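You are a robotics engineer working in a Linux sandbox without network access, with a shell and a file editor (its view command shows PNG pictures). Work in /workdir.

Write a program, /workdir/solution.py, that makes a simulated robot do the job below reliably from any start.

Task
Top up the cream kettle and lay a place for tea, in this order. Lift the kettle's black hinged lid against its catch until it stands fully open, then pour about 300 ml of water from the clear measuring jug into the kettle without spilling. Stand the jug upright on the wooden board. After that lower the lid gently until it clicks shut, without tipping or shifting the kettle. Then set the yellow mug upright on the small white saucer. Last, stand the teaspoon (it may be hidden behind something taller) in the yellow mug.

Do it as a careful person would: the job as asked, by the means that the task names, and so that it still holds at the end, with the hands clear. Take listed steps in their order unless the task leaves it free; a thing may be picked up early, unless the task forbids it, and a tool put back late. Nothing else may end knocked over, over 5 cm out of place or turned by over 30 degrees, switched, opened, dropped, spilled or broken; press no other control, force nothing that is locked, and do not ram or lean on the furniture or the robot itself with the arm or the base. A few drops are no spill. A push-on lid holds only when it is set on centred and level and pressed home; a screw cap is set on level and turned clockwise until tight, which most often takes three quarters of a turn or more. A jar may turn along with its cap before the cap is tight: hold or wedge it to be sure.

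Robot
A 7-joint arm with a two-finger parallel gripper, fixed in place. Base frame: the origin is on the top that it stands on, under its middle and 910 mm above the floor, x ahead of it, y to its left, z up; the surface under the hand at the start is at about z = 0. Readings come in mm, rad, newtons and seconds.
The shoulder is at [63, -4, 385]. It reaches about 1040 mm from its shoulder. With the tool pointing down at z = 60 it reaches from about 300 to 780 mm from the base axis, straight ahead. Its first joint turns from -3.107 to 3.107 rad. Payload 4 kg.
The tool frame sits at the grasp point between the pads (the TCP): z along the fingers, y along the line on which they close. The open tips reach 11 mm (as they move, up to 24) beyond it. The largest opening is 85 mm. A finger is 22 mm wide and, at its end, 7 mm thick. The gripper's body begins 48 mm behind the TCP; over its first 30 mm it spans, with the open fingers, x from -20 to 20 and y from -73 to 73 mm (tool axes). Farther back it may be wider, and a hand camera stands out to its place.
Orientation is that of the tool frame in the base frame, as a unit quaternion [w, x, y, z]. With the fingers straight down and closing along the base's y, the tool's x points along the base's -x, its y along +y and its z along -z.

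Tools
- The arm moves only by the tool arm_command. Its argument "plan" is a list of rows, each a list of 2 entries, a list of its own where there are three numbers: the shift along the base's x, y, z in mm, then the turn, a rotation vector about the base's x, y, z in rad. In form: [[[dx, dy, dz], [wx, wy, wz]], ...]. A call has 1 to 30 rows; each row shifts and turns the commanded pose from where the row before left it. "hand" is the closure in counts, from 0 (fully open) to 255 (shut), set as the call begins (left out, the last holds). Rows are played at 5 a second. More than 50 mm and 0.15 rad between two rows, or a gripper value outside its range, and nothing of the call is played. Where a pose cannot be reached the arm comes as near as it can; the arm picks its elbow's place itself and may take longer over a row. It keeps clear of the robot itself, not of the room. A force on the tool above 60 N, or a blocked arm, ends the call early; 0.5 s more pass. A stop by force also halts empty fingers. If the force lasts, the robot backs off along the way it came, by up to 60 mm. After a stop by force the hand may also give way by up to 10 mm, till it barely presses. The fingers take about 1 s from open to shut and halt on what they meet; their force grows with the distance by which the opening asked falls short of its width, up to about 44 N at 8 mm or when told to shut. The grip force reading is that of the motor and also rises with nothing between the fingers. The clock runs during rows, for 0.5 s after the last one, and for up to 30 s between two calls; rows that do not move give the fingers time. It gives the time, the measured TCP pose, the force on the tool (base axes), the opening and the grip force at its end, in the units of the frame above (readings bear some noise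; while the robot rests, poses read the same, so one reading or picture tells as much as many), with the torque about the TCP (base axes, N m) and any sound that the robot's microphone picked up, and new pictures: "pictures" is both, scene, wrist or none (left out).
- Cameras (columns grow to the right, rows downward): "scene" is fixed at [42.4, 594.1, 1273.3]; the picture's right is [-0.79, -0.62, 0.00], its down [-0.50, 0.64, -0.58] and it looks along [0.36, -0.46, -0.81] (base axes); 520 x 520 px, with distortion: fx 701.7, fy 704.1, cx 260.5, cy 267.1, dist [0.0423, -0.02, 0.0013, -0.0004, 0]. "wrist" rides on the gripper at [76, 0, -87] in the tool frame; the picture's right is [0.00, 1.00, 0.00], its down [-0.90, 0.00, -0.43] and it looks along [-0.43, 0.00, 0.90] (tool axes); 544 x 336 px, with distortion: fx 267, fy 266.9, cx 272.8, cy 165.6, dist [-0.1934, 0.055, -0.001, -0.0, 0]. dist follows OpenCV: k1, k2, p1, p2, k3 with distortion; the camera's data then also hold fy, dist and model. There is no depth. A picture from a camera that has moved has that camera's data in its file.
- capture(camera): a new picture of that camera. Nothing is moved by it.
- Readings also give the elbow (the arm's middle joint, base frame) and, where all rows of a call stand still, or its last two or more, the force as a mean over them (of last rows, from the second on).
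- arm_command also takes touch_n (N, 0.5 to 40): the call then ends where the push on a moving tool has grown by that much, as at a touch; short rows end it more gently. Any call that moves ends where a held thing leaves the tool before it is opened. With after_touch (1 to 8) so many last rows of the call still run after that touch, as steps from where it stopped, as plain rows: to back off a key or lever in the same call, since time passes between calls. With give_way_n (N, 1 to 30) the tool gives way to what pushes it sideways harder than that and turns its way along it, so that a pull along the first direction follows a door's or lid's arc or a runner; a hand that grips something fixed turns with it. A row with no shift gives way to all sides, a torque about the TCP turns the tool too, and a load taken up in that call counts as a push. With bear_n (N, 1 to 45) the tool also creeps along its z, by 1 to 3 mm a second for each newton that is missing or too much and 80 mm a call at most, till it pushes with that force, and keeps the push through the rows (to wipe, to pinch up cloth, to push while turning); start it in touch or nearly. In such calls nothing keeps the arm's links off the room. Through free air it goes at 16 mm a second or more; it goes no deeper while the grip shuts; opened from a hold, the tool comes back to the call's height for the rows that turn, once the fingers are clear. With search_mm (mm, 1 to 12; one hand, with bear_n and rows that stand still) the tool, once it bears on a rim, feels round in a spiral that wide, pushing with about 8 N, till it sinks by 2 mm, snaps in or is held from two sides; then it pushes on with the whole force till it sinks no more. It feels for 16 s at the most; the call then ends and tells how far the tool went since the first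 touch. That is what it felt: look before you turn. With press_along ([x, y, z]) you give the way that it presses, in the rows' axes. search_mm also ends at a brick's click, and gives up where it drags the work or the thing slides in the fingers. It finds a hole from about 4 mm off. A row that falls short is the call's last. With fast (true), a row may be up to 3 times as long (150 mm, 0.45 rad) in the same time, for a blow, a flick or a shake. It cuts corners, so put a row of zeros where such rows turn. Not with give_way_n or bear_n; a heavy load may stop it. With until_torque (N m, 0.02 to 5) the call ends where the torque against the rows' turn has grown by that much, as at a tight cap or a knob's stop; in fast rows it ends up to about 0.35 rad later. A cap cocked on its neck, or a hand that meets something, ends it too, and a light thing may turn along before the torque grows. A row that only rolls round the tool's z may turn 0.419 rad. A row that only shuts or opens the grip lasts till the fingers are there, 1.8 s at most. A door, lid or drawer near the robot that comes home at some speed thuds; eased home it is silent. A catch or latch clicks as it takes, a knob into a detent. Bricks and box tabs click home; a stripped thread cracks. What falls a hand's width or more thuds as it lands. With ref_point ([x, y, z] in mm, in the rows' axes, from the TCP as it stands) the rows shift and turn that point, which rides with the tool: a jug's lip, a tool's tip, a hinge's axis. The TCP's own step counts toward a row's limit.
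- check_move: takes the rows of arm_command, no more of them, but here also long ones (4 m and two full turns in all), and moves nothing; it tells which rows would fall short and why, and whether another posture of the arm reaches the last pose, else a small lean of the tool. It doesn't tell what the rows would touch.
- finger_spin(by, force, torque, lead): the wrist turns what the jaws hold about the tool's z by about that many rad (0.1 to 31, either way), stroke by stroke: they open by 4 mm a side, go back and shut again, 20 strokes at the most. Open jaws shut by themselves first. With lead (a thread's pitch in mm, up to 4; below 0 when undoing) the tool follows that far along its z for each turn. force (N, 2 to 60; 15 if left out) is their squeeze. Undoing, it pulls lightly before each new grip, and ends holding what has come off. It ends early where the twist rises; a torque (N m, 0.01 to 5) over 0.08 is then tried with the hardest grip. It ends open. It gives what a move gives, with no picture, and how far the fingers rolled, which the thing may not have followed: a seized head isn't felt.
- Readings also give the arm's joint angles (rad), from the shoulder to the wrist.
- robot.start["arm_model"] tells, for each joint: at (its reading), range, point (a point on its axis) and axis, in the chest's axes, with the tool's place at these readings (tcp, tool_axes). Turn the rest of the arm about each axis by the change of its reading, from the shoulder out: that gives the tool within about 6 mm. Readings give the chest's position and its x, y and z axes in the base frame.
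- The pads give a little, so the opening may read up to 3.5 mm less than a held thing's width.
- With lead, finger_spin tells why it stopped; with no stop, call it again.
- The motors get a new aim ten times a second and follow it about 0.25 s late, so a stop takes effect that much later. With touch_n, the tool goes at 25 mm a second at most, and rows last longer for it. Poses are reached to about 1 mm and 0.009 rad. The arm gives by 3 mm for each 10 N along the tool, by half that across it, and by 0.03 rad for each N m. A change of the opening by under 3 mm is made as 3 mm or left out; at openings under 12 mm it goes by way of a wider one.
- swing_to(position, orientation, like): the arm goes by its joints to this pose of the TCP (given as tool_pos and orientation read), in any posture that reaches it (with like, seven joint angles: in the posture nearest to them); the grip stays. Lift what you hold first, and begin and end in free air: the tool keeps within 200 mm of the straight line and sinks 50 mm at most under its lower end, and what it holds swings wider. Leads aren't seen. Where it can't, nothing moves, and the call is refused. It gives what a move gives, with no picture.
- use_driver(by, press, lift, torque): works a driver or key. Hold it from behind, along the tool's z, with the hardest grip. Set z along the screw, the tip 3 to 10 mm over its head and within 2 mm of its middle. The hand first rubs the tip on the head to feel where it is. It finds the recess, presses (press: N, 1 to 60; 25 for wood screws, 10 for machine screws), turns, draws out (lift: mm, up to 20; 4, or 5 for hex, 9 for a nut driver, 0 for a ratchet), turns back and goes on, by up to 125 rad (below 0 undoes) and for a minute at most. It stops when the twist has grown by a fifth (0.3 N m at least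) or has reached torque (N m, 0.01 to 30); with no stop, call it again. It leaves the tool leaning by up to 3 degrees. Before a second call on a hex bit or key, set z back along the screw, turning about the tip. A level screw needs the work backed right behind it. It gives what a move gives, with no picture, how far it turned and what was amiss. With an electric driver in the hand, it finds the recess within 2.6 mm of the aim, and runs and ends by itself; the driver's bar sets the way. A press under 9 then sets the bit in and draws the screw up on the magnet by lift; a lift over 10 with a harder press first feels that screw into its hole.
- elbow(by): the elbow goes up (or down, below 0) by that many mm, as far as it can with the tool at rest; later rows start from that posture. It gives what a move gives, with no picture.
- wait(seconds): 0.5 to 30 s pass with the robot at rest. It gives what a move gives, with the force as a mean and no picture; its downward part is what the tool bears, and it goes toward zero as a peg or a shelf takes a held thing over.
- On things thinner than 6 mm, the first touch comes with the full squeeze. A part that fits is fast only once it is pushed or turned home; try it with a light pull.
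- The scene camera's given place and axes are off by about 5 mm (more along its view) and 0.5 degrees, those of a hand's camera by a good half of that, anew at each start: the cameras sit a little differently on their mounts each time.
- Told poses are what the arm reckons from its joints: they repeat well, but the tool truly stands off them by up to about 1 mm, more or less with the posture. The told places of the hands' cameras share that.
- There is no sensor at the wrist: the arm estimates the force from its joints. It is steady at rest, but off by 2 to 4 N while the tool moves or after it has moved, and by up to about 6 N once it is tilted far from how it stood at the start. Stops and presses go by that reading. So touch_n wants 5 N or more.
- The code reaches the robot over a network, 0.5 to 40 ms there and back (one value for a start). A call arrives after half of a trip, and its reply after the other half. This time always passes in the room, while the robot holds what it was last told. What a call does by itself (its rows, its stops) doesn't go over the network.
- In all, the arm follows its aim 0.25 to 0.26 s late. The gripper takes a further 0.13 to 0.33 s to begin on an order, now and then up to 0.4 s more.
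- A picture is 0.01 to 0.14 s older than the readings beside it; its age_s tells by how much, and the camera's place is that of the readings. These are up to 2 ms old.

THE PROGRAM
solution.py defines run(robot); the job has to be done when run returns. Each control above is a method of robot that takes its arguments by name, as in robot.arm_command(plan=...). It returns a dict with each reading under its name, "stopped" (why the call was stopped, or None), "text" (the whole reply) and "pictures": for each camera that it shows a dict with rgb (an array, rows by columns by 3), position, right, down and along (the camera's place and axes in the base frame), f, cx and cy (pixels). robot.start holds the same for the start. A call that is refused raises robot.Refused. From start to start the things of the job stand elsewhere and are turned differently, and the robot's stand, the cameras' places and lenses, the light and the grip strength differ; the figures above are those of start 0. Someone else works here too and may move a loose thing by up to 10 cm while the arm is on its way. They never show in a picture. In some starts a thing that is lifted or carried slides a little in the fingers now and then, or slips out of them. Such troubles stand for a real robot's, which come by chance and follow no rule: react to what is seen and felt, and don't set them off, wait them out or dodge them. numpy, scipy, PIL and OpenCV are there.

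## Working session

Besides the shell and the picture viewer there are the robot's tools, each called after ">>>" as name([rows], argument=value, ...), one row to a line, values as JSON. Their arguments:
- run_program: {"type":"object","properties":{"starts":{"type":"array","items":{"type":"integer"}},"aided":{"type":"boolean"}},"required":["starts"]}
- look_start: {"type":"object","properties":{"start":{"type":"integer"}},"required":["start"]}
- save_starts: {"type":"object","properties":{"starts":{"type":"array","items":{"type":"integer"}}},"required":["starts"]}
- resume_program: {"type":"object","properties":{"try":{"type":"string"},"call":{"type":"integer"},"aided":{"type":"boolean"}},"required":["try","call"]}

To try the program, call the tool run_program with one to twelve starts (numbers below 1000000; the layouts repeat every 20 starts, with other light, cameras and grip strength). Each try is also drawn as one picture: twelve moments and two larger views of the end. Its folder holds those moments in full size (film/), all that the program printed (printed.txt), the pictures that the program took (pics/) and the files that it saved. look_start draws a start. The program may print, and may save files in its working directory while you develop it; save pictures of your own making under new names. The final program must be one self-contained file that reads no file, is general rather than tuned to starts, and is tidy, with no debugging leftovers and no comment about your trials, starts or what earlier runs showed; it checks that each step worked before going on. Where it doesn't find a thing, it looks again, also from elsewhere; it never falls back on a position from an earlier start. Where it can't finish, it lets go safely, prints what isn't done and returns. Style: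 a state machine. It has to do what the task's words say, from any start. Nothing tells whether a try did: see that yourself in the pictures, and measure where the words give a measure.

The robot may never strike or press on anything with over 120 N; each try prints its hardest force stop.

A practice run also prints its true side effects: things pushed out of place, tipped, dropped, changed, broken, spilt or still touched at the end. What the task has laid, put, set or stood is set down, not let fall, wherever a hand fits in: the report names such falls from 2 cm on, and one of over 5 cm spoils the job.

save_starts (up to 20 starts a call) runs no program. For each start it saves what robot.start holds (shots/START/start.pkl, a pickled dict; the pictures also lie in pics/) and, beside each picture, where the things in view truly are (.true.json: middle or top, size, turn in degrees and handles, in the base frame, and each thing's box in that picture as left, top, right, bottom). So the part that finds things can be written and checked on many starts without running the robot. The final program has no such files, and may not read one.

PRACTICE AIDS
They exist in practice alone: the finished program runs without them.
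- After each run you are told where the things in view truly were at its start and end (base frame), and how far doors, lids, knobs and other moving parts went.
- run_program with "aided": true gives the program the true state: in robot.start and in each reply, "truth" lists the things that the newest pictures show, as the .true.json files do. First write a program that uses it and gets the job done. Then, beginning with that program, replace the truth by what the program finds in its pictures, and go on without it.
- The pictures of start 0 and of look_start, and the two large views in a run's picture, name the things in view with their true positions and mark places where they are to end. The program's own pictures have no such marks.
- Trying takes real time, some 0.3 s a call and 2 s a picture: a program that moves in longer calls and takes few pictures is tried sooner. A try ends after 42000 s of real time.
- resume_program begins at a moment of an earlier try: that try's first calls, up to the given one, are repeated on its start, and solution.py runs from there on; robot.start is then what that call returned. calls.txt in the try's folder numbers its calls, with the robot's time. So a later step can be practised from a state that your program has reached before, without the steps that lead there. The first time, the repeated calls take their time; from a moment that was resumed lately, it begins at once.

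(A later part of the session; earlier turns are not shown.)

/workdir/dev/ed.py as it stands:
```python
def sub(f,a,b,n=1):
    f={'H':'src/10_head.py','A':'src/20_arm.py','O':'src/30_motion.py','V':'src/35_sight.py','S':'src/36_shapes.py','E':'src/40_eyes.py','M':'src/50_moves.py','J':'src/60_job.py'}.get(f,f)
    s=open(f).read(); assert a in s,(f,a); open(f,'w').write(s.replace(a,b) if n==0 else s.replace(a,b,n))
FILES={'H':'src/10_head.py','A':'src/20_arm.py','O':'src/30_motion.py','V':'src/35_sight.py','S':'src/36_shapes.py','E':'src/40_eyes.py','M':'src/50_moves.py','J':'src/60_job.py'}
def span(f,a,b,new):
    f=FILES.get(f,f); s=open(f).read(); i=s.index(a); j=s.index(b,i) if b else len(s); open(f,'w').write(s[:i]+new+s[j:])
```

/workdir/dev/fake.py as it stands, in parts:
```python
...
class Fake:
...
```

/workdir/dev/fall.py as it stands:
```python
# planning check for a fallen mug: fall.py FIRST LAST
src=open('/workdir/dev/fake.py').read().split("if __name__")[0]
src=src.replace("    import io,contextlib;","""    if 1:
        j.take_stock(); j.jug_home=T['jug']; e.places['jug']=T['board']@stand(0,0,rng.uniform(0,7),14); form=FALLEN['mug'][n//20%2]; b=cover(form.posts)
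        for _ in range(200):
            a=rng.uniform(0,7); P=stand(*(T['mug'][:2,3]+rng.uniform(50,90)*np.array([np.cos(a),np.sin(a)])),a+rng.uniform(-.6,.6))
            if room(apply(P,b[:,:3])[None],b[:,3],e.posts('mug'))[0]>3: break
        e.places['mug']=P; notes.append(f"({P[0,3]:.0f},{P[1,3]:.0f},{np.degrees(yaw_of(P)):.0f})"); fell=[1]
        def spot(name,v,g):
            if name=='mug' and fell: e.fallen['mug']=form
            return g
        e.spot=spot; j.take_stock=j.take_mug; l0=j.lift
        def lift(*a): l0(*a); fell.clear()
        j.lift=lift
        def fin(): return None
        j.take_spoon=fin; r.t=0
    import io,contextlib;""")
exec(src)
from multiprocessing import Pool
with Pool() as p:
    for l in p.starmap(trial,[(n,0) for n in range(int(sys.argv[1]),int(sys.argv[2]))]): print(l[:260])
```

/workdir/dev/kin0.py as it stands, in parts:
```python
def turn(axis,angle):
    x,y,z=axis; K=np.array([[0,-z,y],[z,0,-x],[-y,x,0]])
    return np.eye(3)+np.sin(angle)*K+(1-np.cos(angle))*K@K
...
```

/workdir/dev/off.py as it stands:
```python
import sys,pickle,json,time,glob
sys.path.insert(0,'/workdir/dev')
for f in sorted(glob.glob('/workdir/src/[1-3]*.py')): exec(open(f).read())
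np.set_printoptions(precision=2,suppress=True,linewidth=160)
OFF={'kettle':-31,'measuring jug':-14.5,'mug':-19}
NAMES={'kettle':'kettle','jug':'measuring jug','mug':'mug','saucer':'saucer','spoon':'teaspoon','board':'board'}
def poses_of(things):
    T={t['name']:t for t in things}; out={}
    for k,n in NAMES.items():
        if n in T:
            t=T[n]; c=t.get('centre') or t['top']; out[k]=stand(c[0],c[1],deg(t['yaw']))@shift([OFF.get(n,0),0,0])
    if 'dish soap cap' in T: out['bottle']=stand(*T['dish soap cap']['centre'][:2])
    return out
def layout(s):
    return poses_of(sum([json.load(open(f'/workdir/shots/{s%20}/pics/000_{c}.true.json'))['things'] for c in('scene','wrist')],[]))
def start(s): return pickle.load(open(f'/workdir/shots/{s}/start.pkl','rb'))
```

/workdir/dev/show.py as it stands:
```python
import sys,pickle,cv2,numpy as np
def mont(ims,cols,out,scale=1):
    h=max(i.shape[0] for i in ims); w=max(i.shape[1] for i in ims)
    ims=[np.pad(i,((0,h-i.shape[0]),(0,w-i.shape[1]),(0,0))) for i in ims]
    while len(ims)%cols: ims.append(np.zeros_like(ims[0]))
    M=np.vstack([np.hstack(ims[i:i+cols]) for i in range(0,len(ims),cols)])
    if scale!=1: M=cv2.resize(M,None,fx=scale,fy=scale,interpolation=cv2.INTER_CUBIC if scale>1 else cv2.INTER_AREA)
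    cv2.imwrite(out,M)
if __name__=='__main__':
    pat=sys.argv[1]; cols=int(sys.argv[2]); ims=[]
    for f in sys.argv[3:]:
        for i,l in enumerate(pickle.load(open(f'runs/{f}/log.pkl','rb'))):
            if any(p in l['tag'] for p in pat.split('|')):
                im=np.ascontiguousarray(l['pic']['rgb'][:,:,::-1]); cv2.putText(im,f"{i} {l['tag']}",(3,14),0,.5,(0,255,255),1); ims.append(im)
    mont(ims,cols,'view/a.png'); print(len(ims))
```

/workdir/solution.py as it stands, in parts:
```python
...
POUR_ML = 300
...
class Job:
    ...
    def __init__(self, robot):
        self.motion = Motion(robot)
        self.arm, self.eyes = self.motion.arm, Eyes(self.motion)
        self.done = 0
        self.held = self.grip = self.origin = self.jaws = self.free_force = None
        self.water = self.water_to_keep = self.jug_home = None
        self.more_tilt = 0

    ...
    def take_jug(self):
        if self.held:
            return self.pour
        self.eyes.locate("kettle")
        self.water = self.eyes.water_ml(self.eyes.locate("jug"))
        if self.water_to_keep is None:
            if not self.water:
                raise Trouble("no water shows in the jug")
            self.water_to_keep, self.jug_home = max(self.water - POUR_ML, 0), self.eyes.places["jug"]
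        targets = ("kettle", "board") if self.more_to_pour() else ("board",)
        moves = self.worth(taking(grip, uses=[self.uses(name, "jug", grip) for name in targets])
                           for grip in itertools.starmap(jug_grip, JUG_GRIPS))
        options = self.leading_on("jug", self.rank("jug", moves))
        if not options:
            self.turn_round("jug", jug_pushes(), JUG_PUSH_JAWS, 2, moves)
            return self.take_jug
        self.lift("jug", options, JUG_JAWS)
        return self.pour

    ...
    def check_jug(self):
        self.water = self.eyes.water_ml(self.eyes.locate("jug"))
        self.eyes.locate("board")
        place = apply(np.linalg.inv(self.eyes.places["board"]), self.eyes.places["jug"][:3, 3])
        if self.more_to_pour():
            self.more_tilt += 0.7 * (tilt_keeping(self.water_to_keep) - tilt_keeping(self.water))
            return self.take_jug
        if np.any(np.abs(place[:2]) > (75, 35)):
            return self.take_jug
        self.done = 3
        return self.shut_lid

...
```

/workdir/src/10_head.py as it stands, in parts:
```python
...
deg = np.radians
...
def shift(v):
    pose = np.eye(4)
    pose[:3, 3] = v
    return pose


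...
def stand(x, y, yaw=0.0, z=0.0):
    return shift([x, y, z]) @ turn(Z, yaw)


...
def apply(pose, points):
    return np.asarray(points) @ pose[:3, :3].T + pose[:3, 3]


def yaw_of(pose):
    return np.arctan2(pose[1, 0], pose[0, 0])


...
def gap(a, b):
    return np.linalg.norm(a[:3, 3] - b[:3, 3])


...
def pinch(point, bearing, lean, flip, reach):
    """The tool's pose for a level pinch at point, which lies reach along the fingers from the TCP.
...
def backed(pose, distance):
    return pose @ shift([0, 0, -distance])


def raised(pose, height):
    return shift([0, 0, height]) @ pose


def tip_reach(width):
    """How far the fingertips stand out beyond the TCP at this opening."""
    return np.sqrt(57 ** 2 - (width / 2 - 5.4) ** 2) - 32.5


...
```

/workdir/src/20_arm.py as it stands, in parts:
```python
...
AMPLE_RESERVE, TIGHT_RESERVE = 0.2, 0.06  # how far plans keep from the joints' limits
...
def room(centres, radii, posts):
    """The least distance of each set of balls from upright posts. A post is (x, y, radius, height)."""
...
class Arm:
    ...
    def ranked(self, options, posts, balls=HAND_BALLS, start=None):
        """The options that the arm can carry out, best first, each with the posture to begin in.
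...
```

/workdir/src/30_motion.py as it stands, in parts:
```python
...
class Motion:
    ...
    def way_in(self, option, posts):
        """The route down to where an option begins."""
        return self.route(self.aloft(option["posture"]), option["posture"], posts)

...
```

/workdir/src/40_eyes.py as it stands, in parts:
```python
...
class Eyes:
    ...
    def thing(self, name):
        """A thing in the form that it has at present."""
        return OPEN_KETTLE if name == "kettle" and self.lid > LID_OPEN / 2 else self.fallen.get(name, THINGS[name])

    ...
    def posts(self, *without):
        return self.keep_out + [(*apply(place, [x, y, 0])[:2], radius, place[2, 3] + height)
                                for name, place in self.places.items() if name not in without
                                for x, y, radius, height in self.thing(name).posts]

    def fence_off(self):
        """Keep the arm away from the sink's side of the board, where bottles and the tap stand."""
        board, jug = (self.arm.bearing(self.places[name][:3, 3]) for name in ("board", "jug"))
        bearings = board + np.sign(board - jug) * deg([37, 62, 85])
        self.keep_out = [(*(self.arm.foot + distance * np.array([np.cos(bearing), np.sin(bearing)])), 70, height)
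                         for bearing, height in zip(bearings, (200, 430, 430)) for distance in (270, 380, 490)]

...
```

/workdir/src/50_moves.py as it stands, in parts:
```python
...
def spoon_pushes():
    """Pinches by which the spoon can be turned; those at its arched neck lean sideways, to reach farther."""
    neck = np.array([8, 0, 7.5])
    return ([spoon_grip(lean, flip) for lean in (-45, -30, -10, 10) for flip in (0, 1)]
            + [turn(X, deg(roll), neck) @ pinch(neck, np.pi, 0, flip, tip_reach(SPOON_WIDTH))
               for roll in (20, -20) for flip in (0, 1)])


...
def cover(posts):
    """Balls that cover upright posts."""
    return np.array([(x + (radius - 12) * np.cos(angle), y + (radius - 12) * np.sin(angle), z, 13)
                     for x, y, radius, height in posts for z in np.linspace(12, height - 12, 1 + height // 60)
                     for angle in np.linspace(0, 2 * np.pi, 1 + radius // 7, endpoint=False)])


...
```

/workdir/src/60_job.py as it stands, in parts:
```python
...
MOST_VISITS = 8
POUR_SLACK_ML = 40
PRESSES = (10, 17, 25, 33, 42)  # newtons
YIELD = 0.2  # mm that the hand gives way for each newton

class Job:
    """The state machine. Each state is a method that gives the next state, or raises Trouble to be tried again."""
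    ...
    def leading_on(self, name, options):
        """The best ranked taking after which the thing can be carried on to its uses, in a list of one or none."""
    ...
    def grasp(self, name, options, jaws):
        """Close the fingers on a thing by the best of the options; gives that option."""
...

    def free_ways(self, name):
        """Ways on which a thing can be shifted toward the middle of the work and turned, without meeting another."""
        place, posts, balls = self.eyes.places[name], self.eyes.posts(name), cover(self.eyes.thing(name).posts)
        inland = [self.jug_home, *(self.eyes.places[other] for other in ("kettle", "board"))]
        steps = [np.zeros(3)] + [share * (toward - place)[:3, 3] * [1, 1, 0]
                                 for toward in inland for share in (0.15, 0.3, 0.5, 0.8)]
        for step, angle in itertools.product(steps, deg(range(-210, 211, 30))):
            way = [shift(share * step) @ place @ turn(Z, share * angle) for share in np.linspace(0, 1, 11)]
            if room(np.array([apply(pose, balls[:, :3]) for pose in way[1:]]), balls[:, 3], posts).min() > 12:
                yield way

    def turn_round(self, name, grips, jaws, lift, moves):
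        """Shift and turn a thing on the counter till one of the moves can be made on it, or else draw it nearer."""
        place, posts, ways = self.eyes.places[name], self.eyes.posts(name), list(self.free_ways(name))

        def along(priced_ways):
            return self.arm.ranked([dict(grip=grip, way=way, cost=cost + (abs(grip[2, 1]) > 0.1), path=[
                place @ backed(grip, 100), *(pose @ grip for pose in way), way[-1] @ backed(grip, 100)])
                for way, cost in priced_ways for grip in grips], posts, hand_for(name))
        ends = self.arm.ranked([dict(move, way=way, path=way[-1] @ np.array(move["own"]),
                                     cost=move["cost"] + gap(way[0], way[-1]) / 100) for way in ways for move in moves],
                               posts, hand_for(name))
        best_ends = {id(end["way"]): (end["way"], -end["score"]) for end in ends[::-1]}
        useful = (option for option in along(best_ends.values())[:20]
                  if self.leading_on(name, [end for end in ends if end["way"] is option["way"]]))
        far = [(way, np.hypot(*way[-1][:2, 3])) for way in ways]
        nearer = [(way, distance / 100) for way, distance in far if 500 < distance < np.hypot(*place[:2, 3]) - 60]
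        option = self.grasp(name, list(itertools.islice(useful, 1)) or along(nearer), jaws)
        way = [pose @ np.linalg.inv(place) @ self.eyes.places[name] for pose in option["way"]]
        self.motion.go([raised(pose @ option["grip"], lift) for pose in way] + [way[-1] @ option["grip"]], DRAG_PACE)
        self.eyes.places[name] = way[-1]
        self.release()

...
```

```bash
cd /workdir && export OMP_NUM_THREADS=1 OPENBLAS_NUM_THREADS=1; cat > /tmp/sp.py <<'E'
exec(open('/workdir/dev/fake.py').read().split("if __name__")[0])
for n,x,y,yaw in ((56,693,271,14),(61,668,223,-144),(76,734,237,15),(84,724,156,31),(102,717,207,-11),(110,679,121,-28)):
    T=layout(n); T.pop('bottle',None); r=Fake(start(n%20)); j=Job(r); e=j.eyes; e.places=dict(T); e.fence_off(); j.jug_home=T['jug']
    e.places['jug']=T['board']@stand(0,0,1,14); e.places['mug']=T['saucer']@stand(0,0,0,6); P=e.places['spoon']=stand(x,y,deg(yaw)); j.arm.reserve=TIGHT_RESERVE
    K=np.linalg.inv(T['kettle'])@P; print(n,'in kettle frame',K[:2,3].round(),round(np.degrees(yaw_of(K))),'kettle',T['kettle'][:2,3].round(),round(np.degrees(yaw_of(T['kettle']))),'ways',len(list(j.free_ways('spoon'))))
    ok=[]
    for px,lean,roll,flip in itertools.product((-45,-20,8),(-60,-45,-30,0,30,45,60),(0,20,-20,30,-30),(0,1)):
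        pt=np.array([px,0,max(1+11*abs(np.sin(deg(lean))),7.5*(px==8))]); g=turn(X,deg(roll),pt)@pinch(pt,np.pi,deg(lean),flip,tip_reach(6))
        o=j.arm.ranked([dict(path=[P@backed(g,100),P@backed(g,50),P@g,raised(P@g,25)])],e.posts('spoon'))
        if o: ok.append(f"{px},{lean},{roll},{flip}"+('' if any(j.motion.way_in(k,e.posts()) for k in o) else '*'))
    print(len(ok),' '.join(ok[:60]))
E
python3 /tmp/sp.py
```

```text
56 in kettle frame [224. -28.] -81 kettle [685.  45.] 95 ways 60
71 -45,0,0,0* -45,0,0,1* -45,0,-20,0 -45,0,-20,1 -45,0,-30,0 -45,0,-30,1 -45,30,20,1 -45,30,-20,0 -45,30,-20,1 -45,30,-30,0 -45,30,-30,1 -45,45,0,0 -45,45,0,1 -45,45,20,0 -45,45,20,1 -45,45,-20,0 -45,45,-20,1 -45,45,30,1 -45,45,-30,1 -45,60,0,0 -45,60,0,1 -45,60,20,0 -45,60,20,1 -45,60,-20,0 -45,60,-20,1 -45,60,30,0 -45,60,30,1 -45,60,-30,0 -45,60,-30,1 -20,0,0,0 -20,0,0,1 -20,0,-20,0 -20,0,-20,1 -20,30,-20,0 -20,30,-20,1 -20,30,-30,0 -20,30,-30,1 -20,45,0,0 -20,45,0,1 -20,45,20,1 -20,45,-20,0 -20,45,-20,1 -20,45,30,1 -20,45,-30,1 -20,60,0,0 -20,60,0,1 -20,60,20,0 -20,60,20,1 -20,60,-20,0 -20,60,-20,1 -20,60,30,0 -20,60,30,1 -20,60,-30,0 -20,60,-30,1 8,0,0,0 8,0,0,1 8,30,-20,0 8,30,-20,1 8,30,-30,0 8,30,-30,1
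61 in kettle frame [-121.   14.] -69 kettle [686. 103.] -75 ways 13
12 -45,-30,30,0 -45,0,0,1 -45,0,20,0 -45,0,20,1 -45,0,30,0 -45,0,30,1 -20,0,20,0 -20,0,20,1 -20,0,30,0 -20,0,30,1 8,0,30,0 8,0,30,1
76 in kettle frame [187. -66.] -80 kettle [685.  45.] 95 ways 20
24 -45,0,-20,0 -45,0,-20,1 -45,0,-30,0 -45,0,-30,1 -45,30,-30,0 -45,30,-30,1 -45,45,-30,0 -45,45,-30,1 -45,60,0,0 -45,60,-20,0 -45,60,-20,1 -45,60,-30,0 -45,60,-30,1 -20,0,0,0 -20,0,-20,0 -20,0,-20,1 -20,30,-30,0 -20,30,-30,1 8,0,0,0 8,30,-20,0 8,30,-20,1 8,30,-30,0 8,30,-30,1 8,45,-30,1
84 in kettle frame [186. -64.] -59 kettle [660. -30.] 90 ways 1
13 -45,0,-30,0 -45,0,-30,1 -20,0,-20,0 -20,0,-20,1 -20,0,-30,0 -20,0,-30,1 8,0,0,0 8,0,-20,0 8,0,-20,1 8,0,-30,0 8,0,-30,1 8,30,-30,0 8,30,-30,1
102 in kettle frame [-116.   -1.] 81 kettle [714.  91.] -92 ways 6
61 -45,30,0,1 -45,30,20,1 -45,30,-20,0 -45,30,-20,1 -45,30,30,1 -45,30,-30,0 -45,30,-30,1 -45,45,0,0 -45,45,0,1 -45,45,20,0 -45,45,20,1 -45,45,-20,0 -45,45,-20,1 -45,45,30,0 -45,45,30,1 -45,45,-30,0 -45,45,-30,1 -45,60,0,0 -45,60,0,1 -45,60,20,0 -45,60,20,1 -45,60,-20,1 -45,60,30,0 -45,60,30,1 -45,60,-30,0 -45,60,-30,1 -20,30,-20,0 -20,30,-20,1 -20,30,-30,0 -20,30,-30,1 -20,45,0,0 -20,45,0,1 -20,45,20,0 -20,45,20,1 -20,45,-20,0 -20,45,-20,1 -20,45,30,1 -20,45,-30,0 -20,45,-30,1 -20,60,0,0 -20,60,0,1 -20,60,20,0 -20,60,20,1 -20,60,-20,1 -20,60,30,0 -20,60,30,1 -20,60,-30,0 -20,60,-30,1 8,30,-20,0 8,30,-20,1 8,30,-30,0 8,30,-30,1 8,45,-20,0 8,45,-20,1 8,45,-30,0 8,45,-30,1 8,60,0,0 8,60,0,1 8,60,-20,1 8,60,-30,0
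110 in kettle frame [191. -51.] -118 kettle [628. -70.] 90 ways 29
72 -45,0,0,0 -45,0,0,1 -45,0,-20,0 -45,0,-20,1 -45,30,0,1 -45,30,20,1 -45,30,-20,0 -45,30,-20,1 -45,30,30,1 -45,30,-30,0 -45,30,-30,1 -45,45,0,1 -45,45,20,0 -45,45,20,1 -45,45,-20,0 -45,45,-20,1 -45,45,30,0 -45,45,30,1 -45,45,-30,0 -45,45,-30,1 -45,60,0,1 -45,60,20,0 -45,60,20,1 -45,60,-20,0 -45,60,-20,1 -45,60,30,0 -45,60,30,1 -45,60,-30,0 -45,60,-30,1 -20,0,-20,0 -20,0,-20,1 -20,30,0,0 -20,30,0,1 -20,30,20,1 -20,30,-20,0 -20,30,-20,1 -20,30,-30,0 -20,30,-30,1 -20,45,0,1 -20,45,20,1 -20,45,-20,0 -20,45,-20,1 -20,45,30,1 -20,45,-30,0 -20,45,-30,1 -20,60,0,1 -20,60,20,0 -20,60,20,1 -20,60,-20,0 -20,60,-20,1 -20,60,30,0 -20,60,30,1 -20,60,-30,0 -20,60,-30,1 8,30,-20,0 8,30,-20,1 8,30,-30,0 8,30,-30,1 8,45,0,1 8,45,-20,0
```

```bash
cd /workdir && export OMP_NUM_THREADS=1 OPENBLAS_NUM_THREADS=1; cp -r src /tmp/src_bak5; cat > /tmp/t3.py <<'E'
exec(open('dev/ed.py').read())
span('J','    def free_ways(self, name):','    def turn_round(','''    def leeway(self, name, places):
        """How far a thing keeps from all others, at the worst of some places."""
        balls = cover(self.eyes.thing(name).posts)
        centres = np.array([apply(place, balls[:, :3]) for place in places])
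        return room(centres, balls[:, 3], self.eyes.posts(name)).min()

    def free_ways(self, name):
        """Ways on which a thing can be shifted toward the middle of the work and turned, without meeting another."""
        place = self.eyes.places[name]
        inland = [(toward - place)[:3, 3] * [1, 1, 0]
                  for toward in (self.jug_home, self.eyes.places["kettle"], self.eyes.places["board"])]
        steps = [np.zeros(3)] + [share * step for step in inland for share in (0.15, 0.3, 0.5, 0.8)]
        if self.leeway(name, [place]) < HEMMED_IN:
            steps += [0.25 * apply(turn(Z, deg(aside)), inland[0]) for aside in (25, -25, 50, -50)]
        least = min(12, self.leeway(name, [place]) - 1)
        for step, angle in itertools.product(steps, deg(range(-210, 211, 30))):
            way = [shift(share * step) @ place @ turn(Z, share * angle) for share in np.linspace(0, 1, 11)]
            if self.leeway(name, way[1:]) > least:
                yield way

''')
sub('J','''        """Shift and turn a thing on the counter till one of the moves can be made on it, or else draw it nearer."""''',
 '''        """Shift and turn a thing till one of the moves can be made on it, or else draw it nearer or into the open."""''')
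sub('J','''                  if self.leading_on(name, [end for end in ends if end["way"] is option["way"]]))
''','''                  if self.motion.way_in(option, self.eyes.posts())
                  and self.leading_on(name, [end for end in ends if end["way"] is option["way"]]))
''')
sub('J','''        option = self.grasp(name, list(itertools.islice(useful, 1)) or along(nearer), jaws)
''','''        freer = [(way, gap(way[0], way[-1]) / 100) for way in ways
                 if self.leeway(name, way[:1]) < HEMMED_IN < self.leeway(name, way[-1:]) - 15]
        option = self.grasp(name, list(itertools.islice(useful, 1)) or along(nearer + freer), jaws)
''')
sub('J','''POUR_SLACK_ML = 40
''','''POUR_SLACK_ML = 40
HEMMED_IN = 30  # a thing this close to another is hard to get at
''')
sub('M','for lean in (-45, -30, -10, 10) for flip','for lean in (-45, -30, -10, 10, 40) for flip')
E
python3 /tmp/t3.py; time python3 dev/edge.py 0 120 > /tmp/edge1.txt; grep -c "done 6" /tmp/edge1.txt; grep -c " H" /tmp/edge1.txt; grep "OVER\|done [0-5]\|{\|^\(56\|61\|76\|84\|102\) " /tmp/edge1.txt
```

```text
118
87
27 done 6 t87 cpu3 sw0 bottle (740,303,139) free163 out-12 spoon10.6 H-124B10!OVER spoon7.4 
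54 done 6 t94 cpu3 sw1 bottle (567,319,-177) free168 out-29 spoon12.0 H16B-72!OVER spoon7.7 
56 done 6 t133 cpu8 sw3 bottle (693,271,14) free56 out-65 spoon-3.2 H-105B-123 spoon11.5 H-75B-147 spoon7.6 
61 done 0 t36 cpu6 sw1 bottle (668,223,-144) free7 out-98 spoon- spoon- spoon- spoon- spoon- spoon- spoon- spoon- {"take_spoon: it is out of the arm's reach": 8, 'Not done: open the lid, pour the water, stand the jug on the board,
76 done 0 t50 cpu6 sw0 bottle (734,237,15) free19 out-97 spoon- spoon- spoon- spoon- spoon- spoon- spoon- spoon- {"take_spoon: it is out of the arm's reach": 8, 'Not done: open the lid, pour the water, stand the jug on the board, 
84 done 6 t95 cpu3 sw2 bottle (724,156,31) free5 out-119 spoon7.4 H-65B-156 spoon7.7 
102 done 6 t101 cpu3 sw3 bottle (717,207,-11) free14 out-140 spoon9.7 H-63B-127 spoon7.7 
114 done 6 t95 cpu3 sw1 bottle (565,332,-160) free195 out-5 spoon12.0 H16B-47!OVER spoon8.0 
real	4m0.731s
user	7m52.513s
sys	0m0.289s
```

```bash
cd /workdir && export OMP_NUM_THREADS=1 OPENBLAS_NUM_THREADS=1; cat > /tmp/sp2.py <<'E'
exec(open('/workdir/dev/fake.py').read().split("if __name__")[0])
for n,x,y,yaw in ((61,668,223,-144),(76,734,237,15)):
    T=layout(n); T.pop('bottle',None); r=Fake(start(n%20)); j=Job(r); e=j.eyes; e.places=dict(T); e.fence_off(); j.jug_home=T['jug']
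    e.places['jug']=T['board']@stand(0,0,1,14); e.places['mug']=T['saucer']@stand(0,0,0,6); P=e.places['spoon']=stand(x,y,deg(yaw)); j.arm.reserve=TIGHT_RESERVE
    print(n,'home',T['jug'][:2,3],'ways',len(list(j.free_ways('spoon'))))
    for a in range(0,360,30):
        way=[shift(s*45*apply(turn(Z,deg(a)),X))@P for s in np.linspace(0,1,11)]
        o=j.arm.ranked([dict(k=k,path=[P@backed(g,100),*(p@g for p in way),way[-1]@backed(g,100)]) for k,g in enumerate(spoon_pushes())],e.posts('spoon'))
        print(a,round(j.leeway('spoon',way[1:])),round(j.leeway('spoon',way[-1:])),[(k['k'],round(k['score'],1),bool(j.motion.way_in(k,e.posts()))) for k in o[:5]])
E
python3 /tmp/sp2.py
```

```text
61 home [376.52 196.27] ways 44
0 -8 -8 []
30 7 14 []
60 9 32 []
90 11 46 []
120 11 52 []
150 11 48 []
180 9 33 []
210 7 12 []
240 -11 -11 []
270 -13 -13 []
300 -13 -13 []
330 -13 -13 []
76 home [470.49 227.94] ways 35
0 21 43 []
30 23 58 []
60 24 64 []
90 24 63 []
120 22 56 []
150 20 44 []
180 17 26 []
210 4 5 []
240 -13 -13 []
270 -13 -13 []
300 2 2 []
330 19 24 []
```

```bash
cd /workdir && export OMP_NUM_THREADS=1 OPENBLAS_NUM_THREADS=1; time python3 dev/fake.py 0 20 | cut -c1-200; time python3 dev/fall.py 0 40 > /tmp/fall1.txt; grep -c "done 5" /tmp/fall1.txt; grep -v "done 5" /tmp/fall1.txt | cut -c1-200
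```

```text
0 done 6 t384 cpu13 sw6 bottle kettle3.9 jug10.2 jug5.6 kettle3.9 mug7.1 spoon12.0 spoon7.6 
1 done 6 t384 cpu14 sw5 bottle kettle3.1 jug11.9 jug7.4 kettle3.7 mug7.6 spoon12.0 spoon7.7 
2 done 6 t350 cpu12 sw6 bottle(34, 'stand_jug', array([ 503., -446.,  334.]), array([ 0.6,  0.6, -0.6])) kettle3.1 jug6.1 kettle3.9 mug7.6 spoon6.5 
3 done 6 t397 cpu18 sw6 bottle kettle3.5 jug10.6 jug6.9 kettle3.7 mug7.6 spoon12.1 spoon7.8 
4 done 6 t402 cpu13 sw6 bottle kettle3.9 jug11.3 jug6.8 kettle3.8 mug7.9 spoon12.0 spoon7.9 
5 done 6 t366 cpu11 sw6 bottle kettle3.9 jug11.9 jug7.6 kettle3.8 mug7.8 spoon7.8 
6 done 6 t329 cpu10 sw5 bottle kettle3.9 jug7.5 kettle3.9 mug8.1 spoon8.1 
7 done 6 t391 cpu15 sw7 bottle kettle3.9 jug10.8 jug6.2 kettle3.7 mug8.1 spoon11.9 spoon7.7 
8 done 6 t398 cpu23 sw6 bottle kettle2.9 jug11.7 jug7.4 kettle4.0 mug7.4 spoon12.0 spoon7.5 
9 done 6 t373 cpu11 sw6 bottle kettle3.9 jug7.3 kettle3.8 mug7.6 spoon9.4 spoon6.5 
10 done 6 t378 cpu14 sw6 bottle kettle3.9 jug10.5 jug6.5 kettle3.9 mug7.3 spoon12.1 spoon7.8 
11 done 6 t432 cpu42 sw9 bottle kettle2.9 jug- jug8.3 jug3.6 kettle1.6 mug8.1 spoon12.0 spoon7.9 {"take_jug: it is out of the arm's reach": 1}
12 done 6 t404 cpu15 sw6 bottle kettle3.1 jug10.8 jug7.1 kettle3.8 mug7.6 spoon- spoon- spoon8.8 spoon7.4 {"take_spoon: it is out of the arm's reach": 2}
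13 done 6 t358 cpu13 sw4 bottle kettle3.9 jug11.4 jug7.1 kettle3.9 mug7.7 spoon5.6 
14 done 6 t382 cpu14 sw3 bottle kettle2.9 jug11.9 jug7.4 kettle3.4 mug8.1 spoon12.0 spoon7.8 
15 done 6 t405 cpu14 sw8 bottle kettle3.9 jug- jug- jug3.0 kettle3.9 mug7.4 spoon11.6 spoon7.8 {"take_jug: it is out of the arm's reach": 2}
16 done 6 t394 cpu13 sw5 bottle kettle3.9 jug11.6 jug7.2 kettle3.8 mug7.4 spoon12.0 spoon7.8 
17 done 6 t414 cpu15 sw4 bottle(32, 'stand_jug', array([ 357., -510.,  321.]), array([ 0.6,  0.5, -0.6])) kettle3.4 jug11.8 jug7.3 kettle3.8 mug8.1 spoon10.4 spoon7.6 
18 done 6 t362 cpu13 sw4 bottle kettle3.9 jug11.8 jug7.3 kettle3.8 mug6.8 spoon8.1 
19 done 6 t352 cpu11 sw5 bottle kettle3.4 jug6.8 kettle3.8 mug7.6 spoon12.0 spoon7.6 
38
0 done 0 t48 cpu5 sw0 bottle (601,-181,75) mug- mug- mug- mug- mug- mug- mug- mug- {"take_fallen_mug: it is out of the arm's reach": 8, 'Not done: open the lid, pour the water, stand the jug on the bo
17 done 0 t47 cpu5 sw0 bottle (750,-156,55) mug- mug- mug- mug- mug- mug- mug- mug- {"take_fallen_mug: it is out of the arm's reach": 8, 'Not done: open the lid, pour the water, stand the jug on the b
real	2m33.343s
user	5m1.409s
sys	0m0.117s

real	1m45.177s
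user	3m20.538s
sys	0m0.156s
```

```bash
cd /workdir && ls runs/025_start77/pics | head -8; cat runs/025_start77/pics/$(ls runs/025_start77/pics | grep json | head -1); echo; ls shots/0/pics; cat dev/data.py | head -40; sed -n 1,12p runs/025_start77/calls.txt
```

```text
233_wrist.json
233_wrist.png
238_wrist.json
238_wrist.png
241_wrist.json
241_wrist.png
244_wrist.json
244_wrist.png
{"position": [652.9, 281.5, 223.1], "right": [0.7419, 0.6705, -0.0037], "down": [0.5487, -0.604, 0.5779], "along": [0.3853, -0.4308, -0.816], "f": 267.0, "cx": 272.8, "cy": 165.6, "fy": 266.9, "dist": [-0.1934, 0.055, -0.001, -0.0, 0], "model": "radial", "age_s": 0.024}
000_scene.json
000_scene.png
000_scene.true.json
000_wrist.json
000_wrist.png
000_wrist.true.json
exec(open('/workdir/dev/off.py').read())
from show import mont
import copy
def calib(vs,tools):
    mount=np.mean([np.linalg.inv(t)@v.told for v,t in zip(vs,tools)],0)
    v=copy.copy(vs[0]); v.fields=np.mean([w.fields for w in vs],0); v.camera=np.eye(4); v.clear=np.ones((336,544),np.uint8)
    x,q=fit(v,lambda n:PADS.at(np.linalg.inv(mount@nudge(n))),[1.5,1.5,3,.3,.3,.3],(12,8,5,3,2,2),.1)
    return mount,nudge(x)
def load(run):
    L=pickle.load(open(f'/workdir/runs/{run}/log.pkl','rb'))
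    for l in L: l['view']=View(l['pic'],l['width'])
    S=[l for l in L if l['tag'] in('start','survey')]
    mount,cor=calib([l['view'] for l in S],[l['tool'] for l in S])
    for l in L: l['view'].seat(mount,cor); l['poses']=poses_of(l['truth']) if l.get('truth') else {}
    return L
def rect(v,P,z,xr,yr,res=.25):
    x,y=np.meshgrid(np.arange(*xr,res),np.arange(yr[1],yr[0],-res)); uv=v.project(apply(P,np.stack([x,y,0*x+z],-1))).astype(np.float32)
    return cv2.remap(np.ascontiguousarray(v.picture['rgb'][:,:,::-1]),uv[...,0],uv[...,1],cv2.INTER_CUBIC)
def grid(im,xr,yr,res=.25,g=10):
    im=np.ascontiguousarray(im.astype(np.uint8))
    for a in range(-200,200,g):
        for b in range(-200,200,g): cv2.circle(im,(int((a-xr[0])/res),int((yr[1]-b)/res)),1,(0,0,255) if a%50 and b%50 else (0,255,0),-1)
        if a%20==0: cv2.putText(im,str(a),(int((a-xr[0])/res)-10,12),0,.4,(255,0,0),1); cv2.putText(im,str(a),(2,int((yr[1]-a)/res)+4),0,.4,(255,0,0),1)
    return im
def draw(v,outlines,k=2,box=None):
    im=cv2.resize(np.ascontiguousarray(v.picture['rgb'][:,:,::-1]),None,fx=k,fy=k,interpolation=cv2.INTER_CUBIC)
    for o in outlines:
        for p in v.project(o.probes[:,0]): cv2.circle(im,tuple((((p+.5)*k-.5)*8).astype(int)),8,(0,0,255),-1,cv2.LINE_AA,3)
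    return im
1 0.2 s check_move
2 6.8 s arm_command
3 8.9 s arm_command
4 8.9 s capture
5 9.1 s check_move
6 12.1 s arm_command
7 12.1 s capture
8 12.3 s check_move
9 16.0 s arm_command
10 16.1 s capture
11 16.3 s check_move
12 18.8 s arm_command
```

```bash
cd /workdir && export OMP_NUM_THREADS=1 OPENBLAS_NUM_THREADS=1; cat > /tmp/t4.py <<'E'
exec(open('dev/ed.py').read())
sub('J','self.water = self.water_to_keep = self.jug_home = None','self.water = self.water_at_first = self.water_to_keep = self.jug_home = None')
sub('J','''            self.water_to_keep, self.jug_home = max(self.water - POUR_ML, 0), self.eyes.places["jug"]
''','''            self.water_at_first, self.water_to_keep = self.water, max(self.water - POUR_ML, 0)
            self.jug_home = self.eyes.places["jug"]
''')
sub('J','''        self.done = 3
''','''        print(f"Poured about {self.water_at_first - self.water:.0f} ml, by the water level in the jug")
        self.done = 3
''')
E
python3 /tmp/t4.py; cat src/*.py > solution.py; python3 dev/lint.py solution.py v; python3 dev/fake.py 0 2 | cut -c1-220; cp solution.py /tmp/clean2.py; grep -c "pickle\|open(" solution.py
```

```text
lines 1643 over120 0 over125 0 max 120
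0 done 6 t384 cpu14 sw6 bottle kettle3.9 jug10.2 jug5.6 kettle3.9 mug7.1 spoon12.0 spoon7.6 {'Poured about 300 ml, by the water level in the jug': 1}
1 done 6 t384 cpu15 sw5 bottle kettle3.1 jug11.9 jug7.4 kettle3.7 mug7.6 spoon12.0 spoon7.7 {'Poured about 300 ml, by the water level in the jug': 1}
0
```

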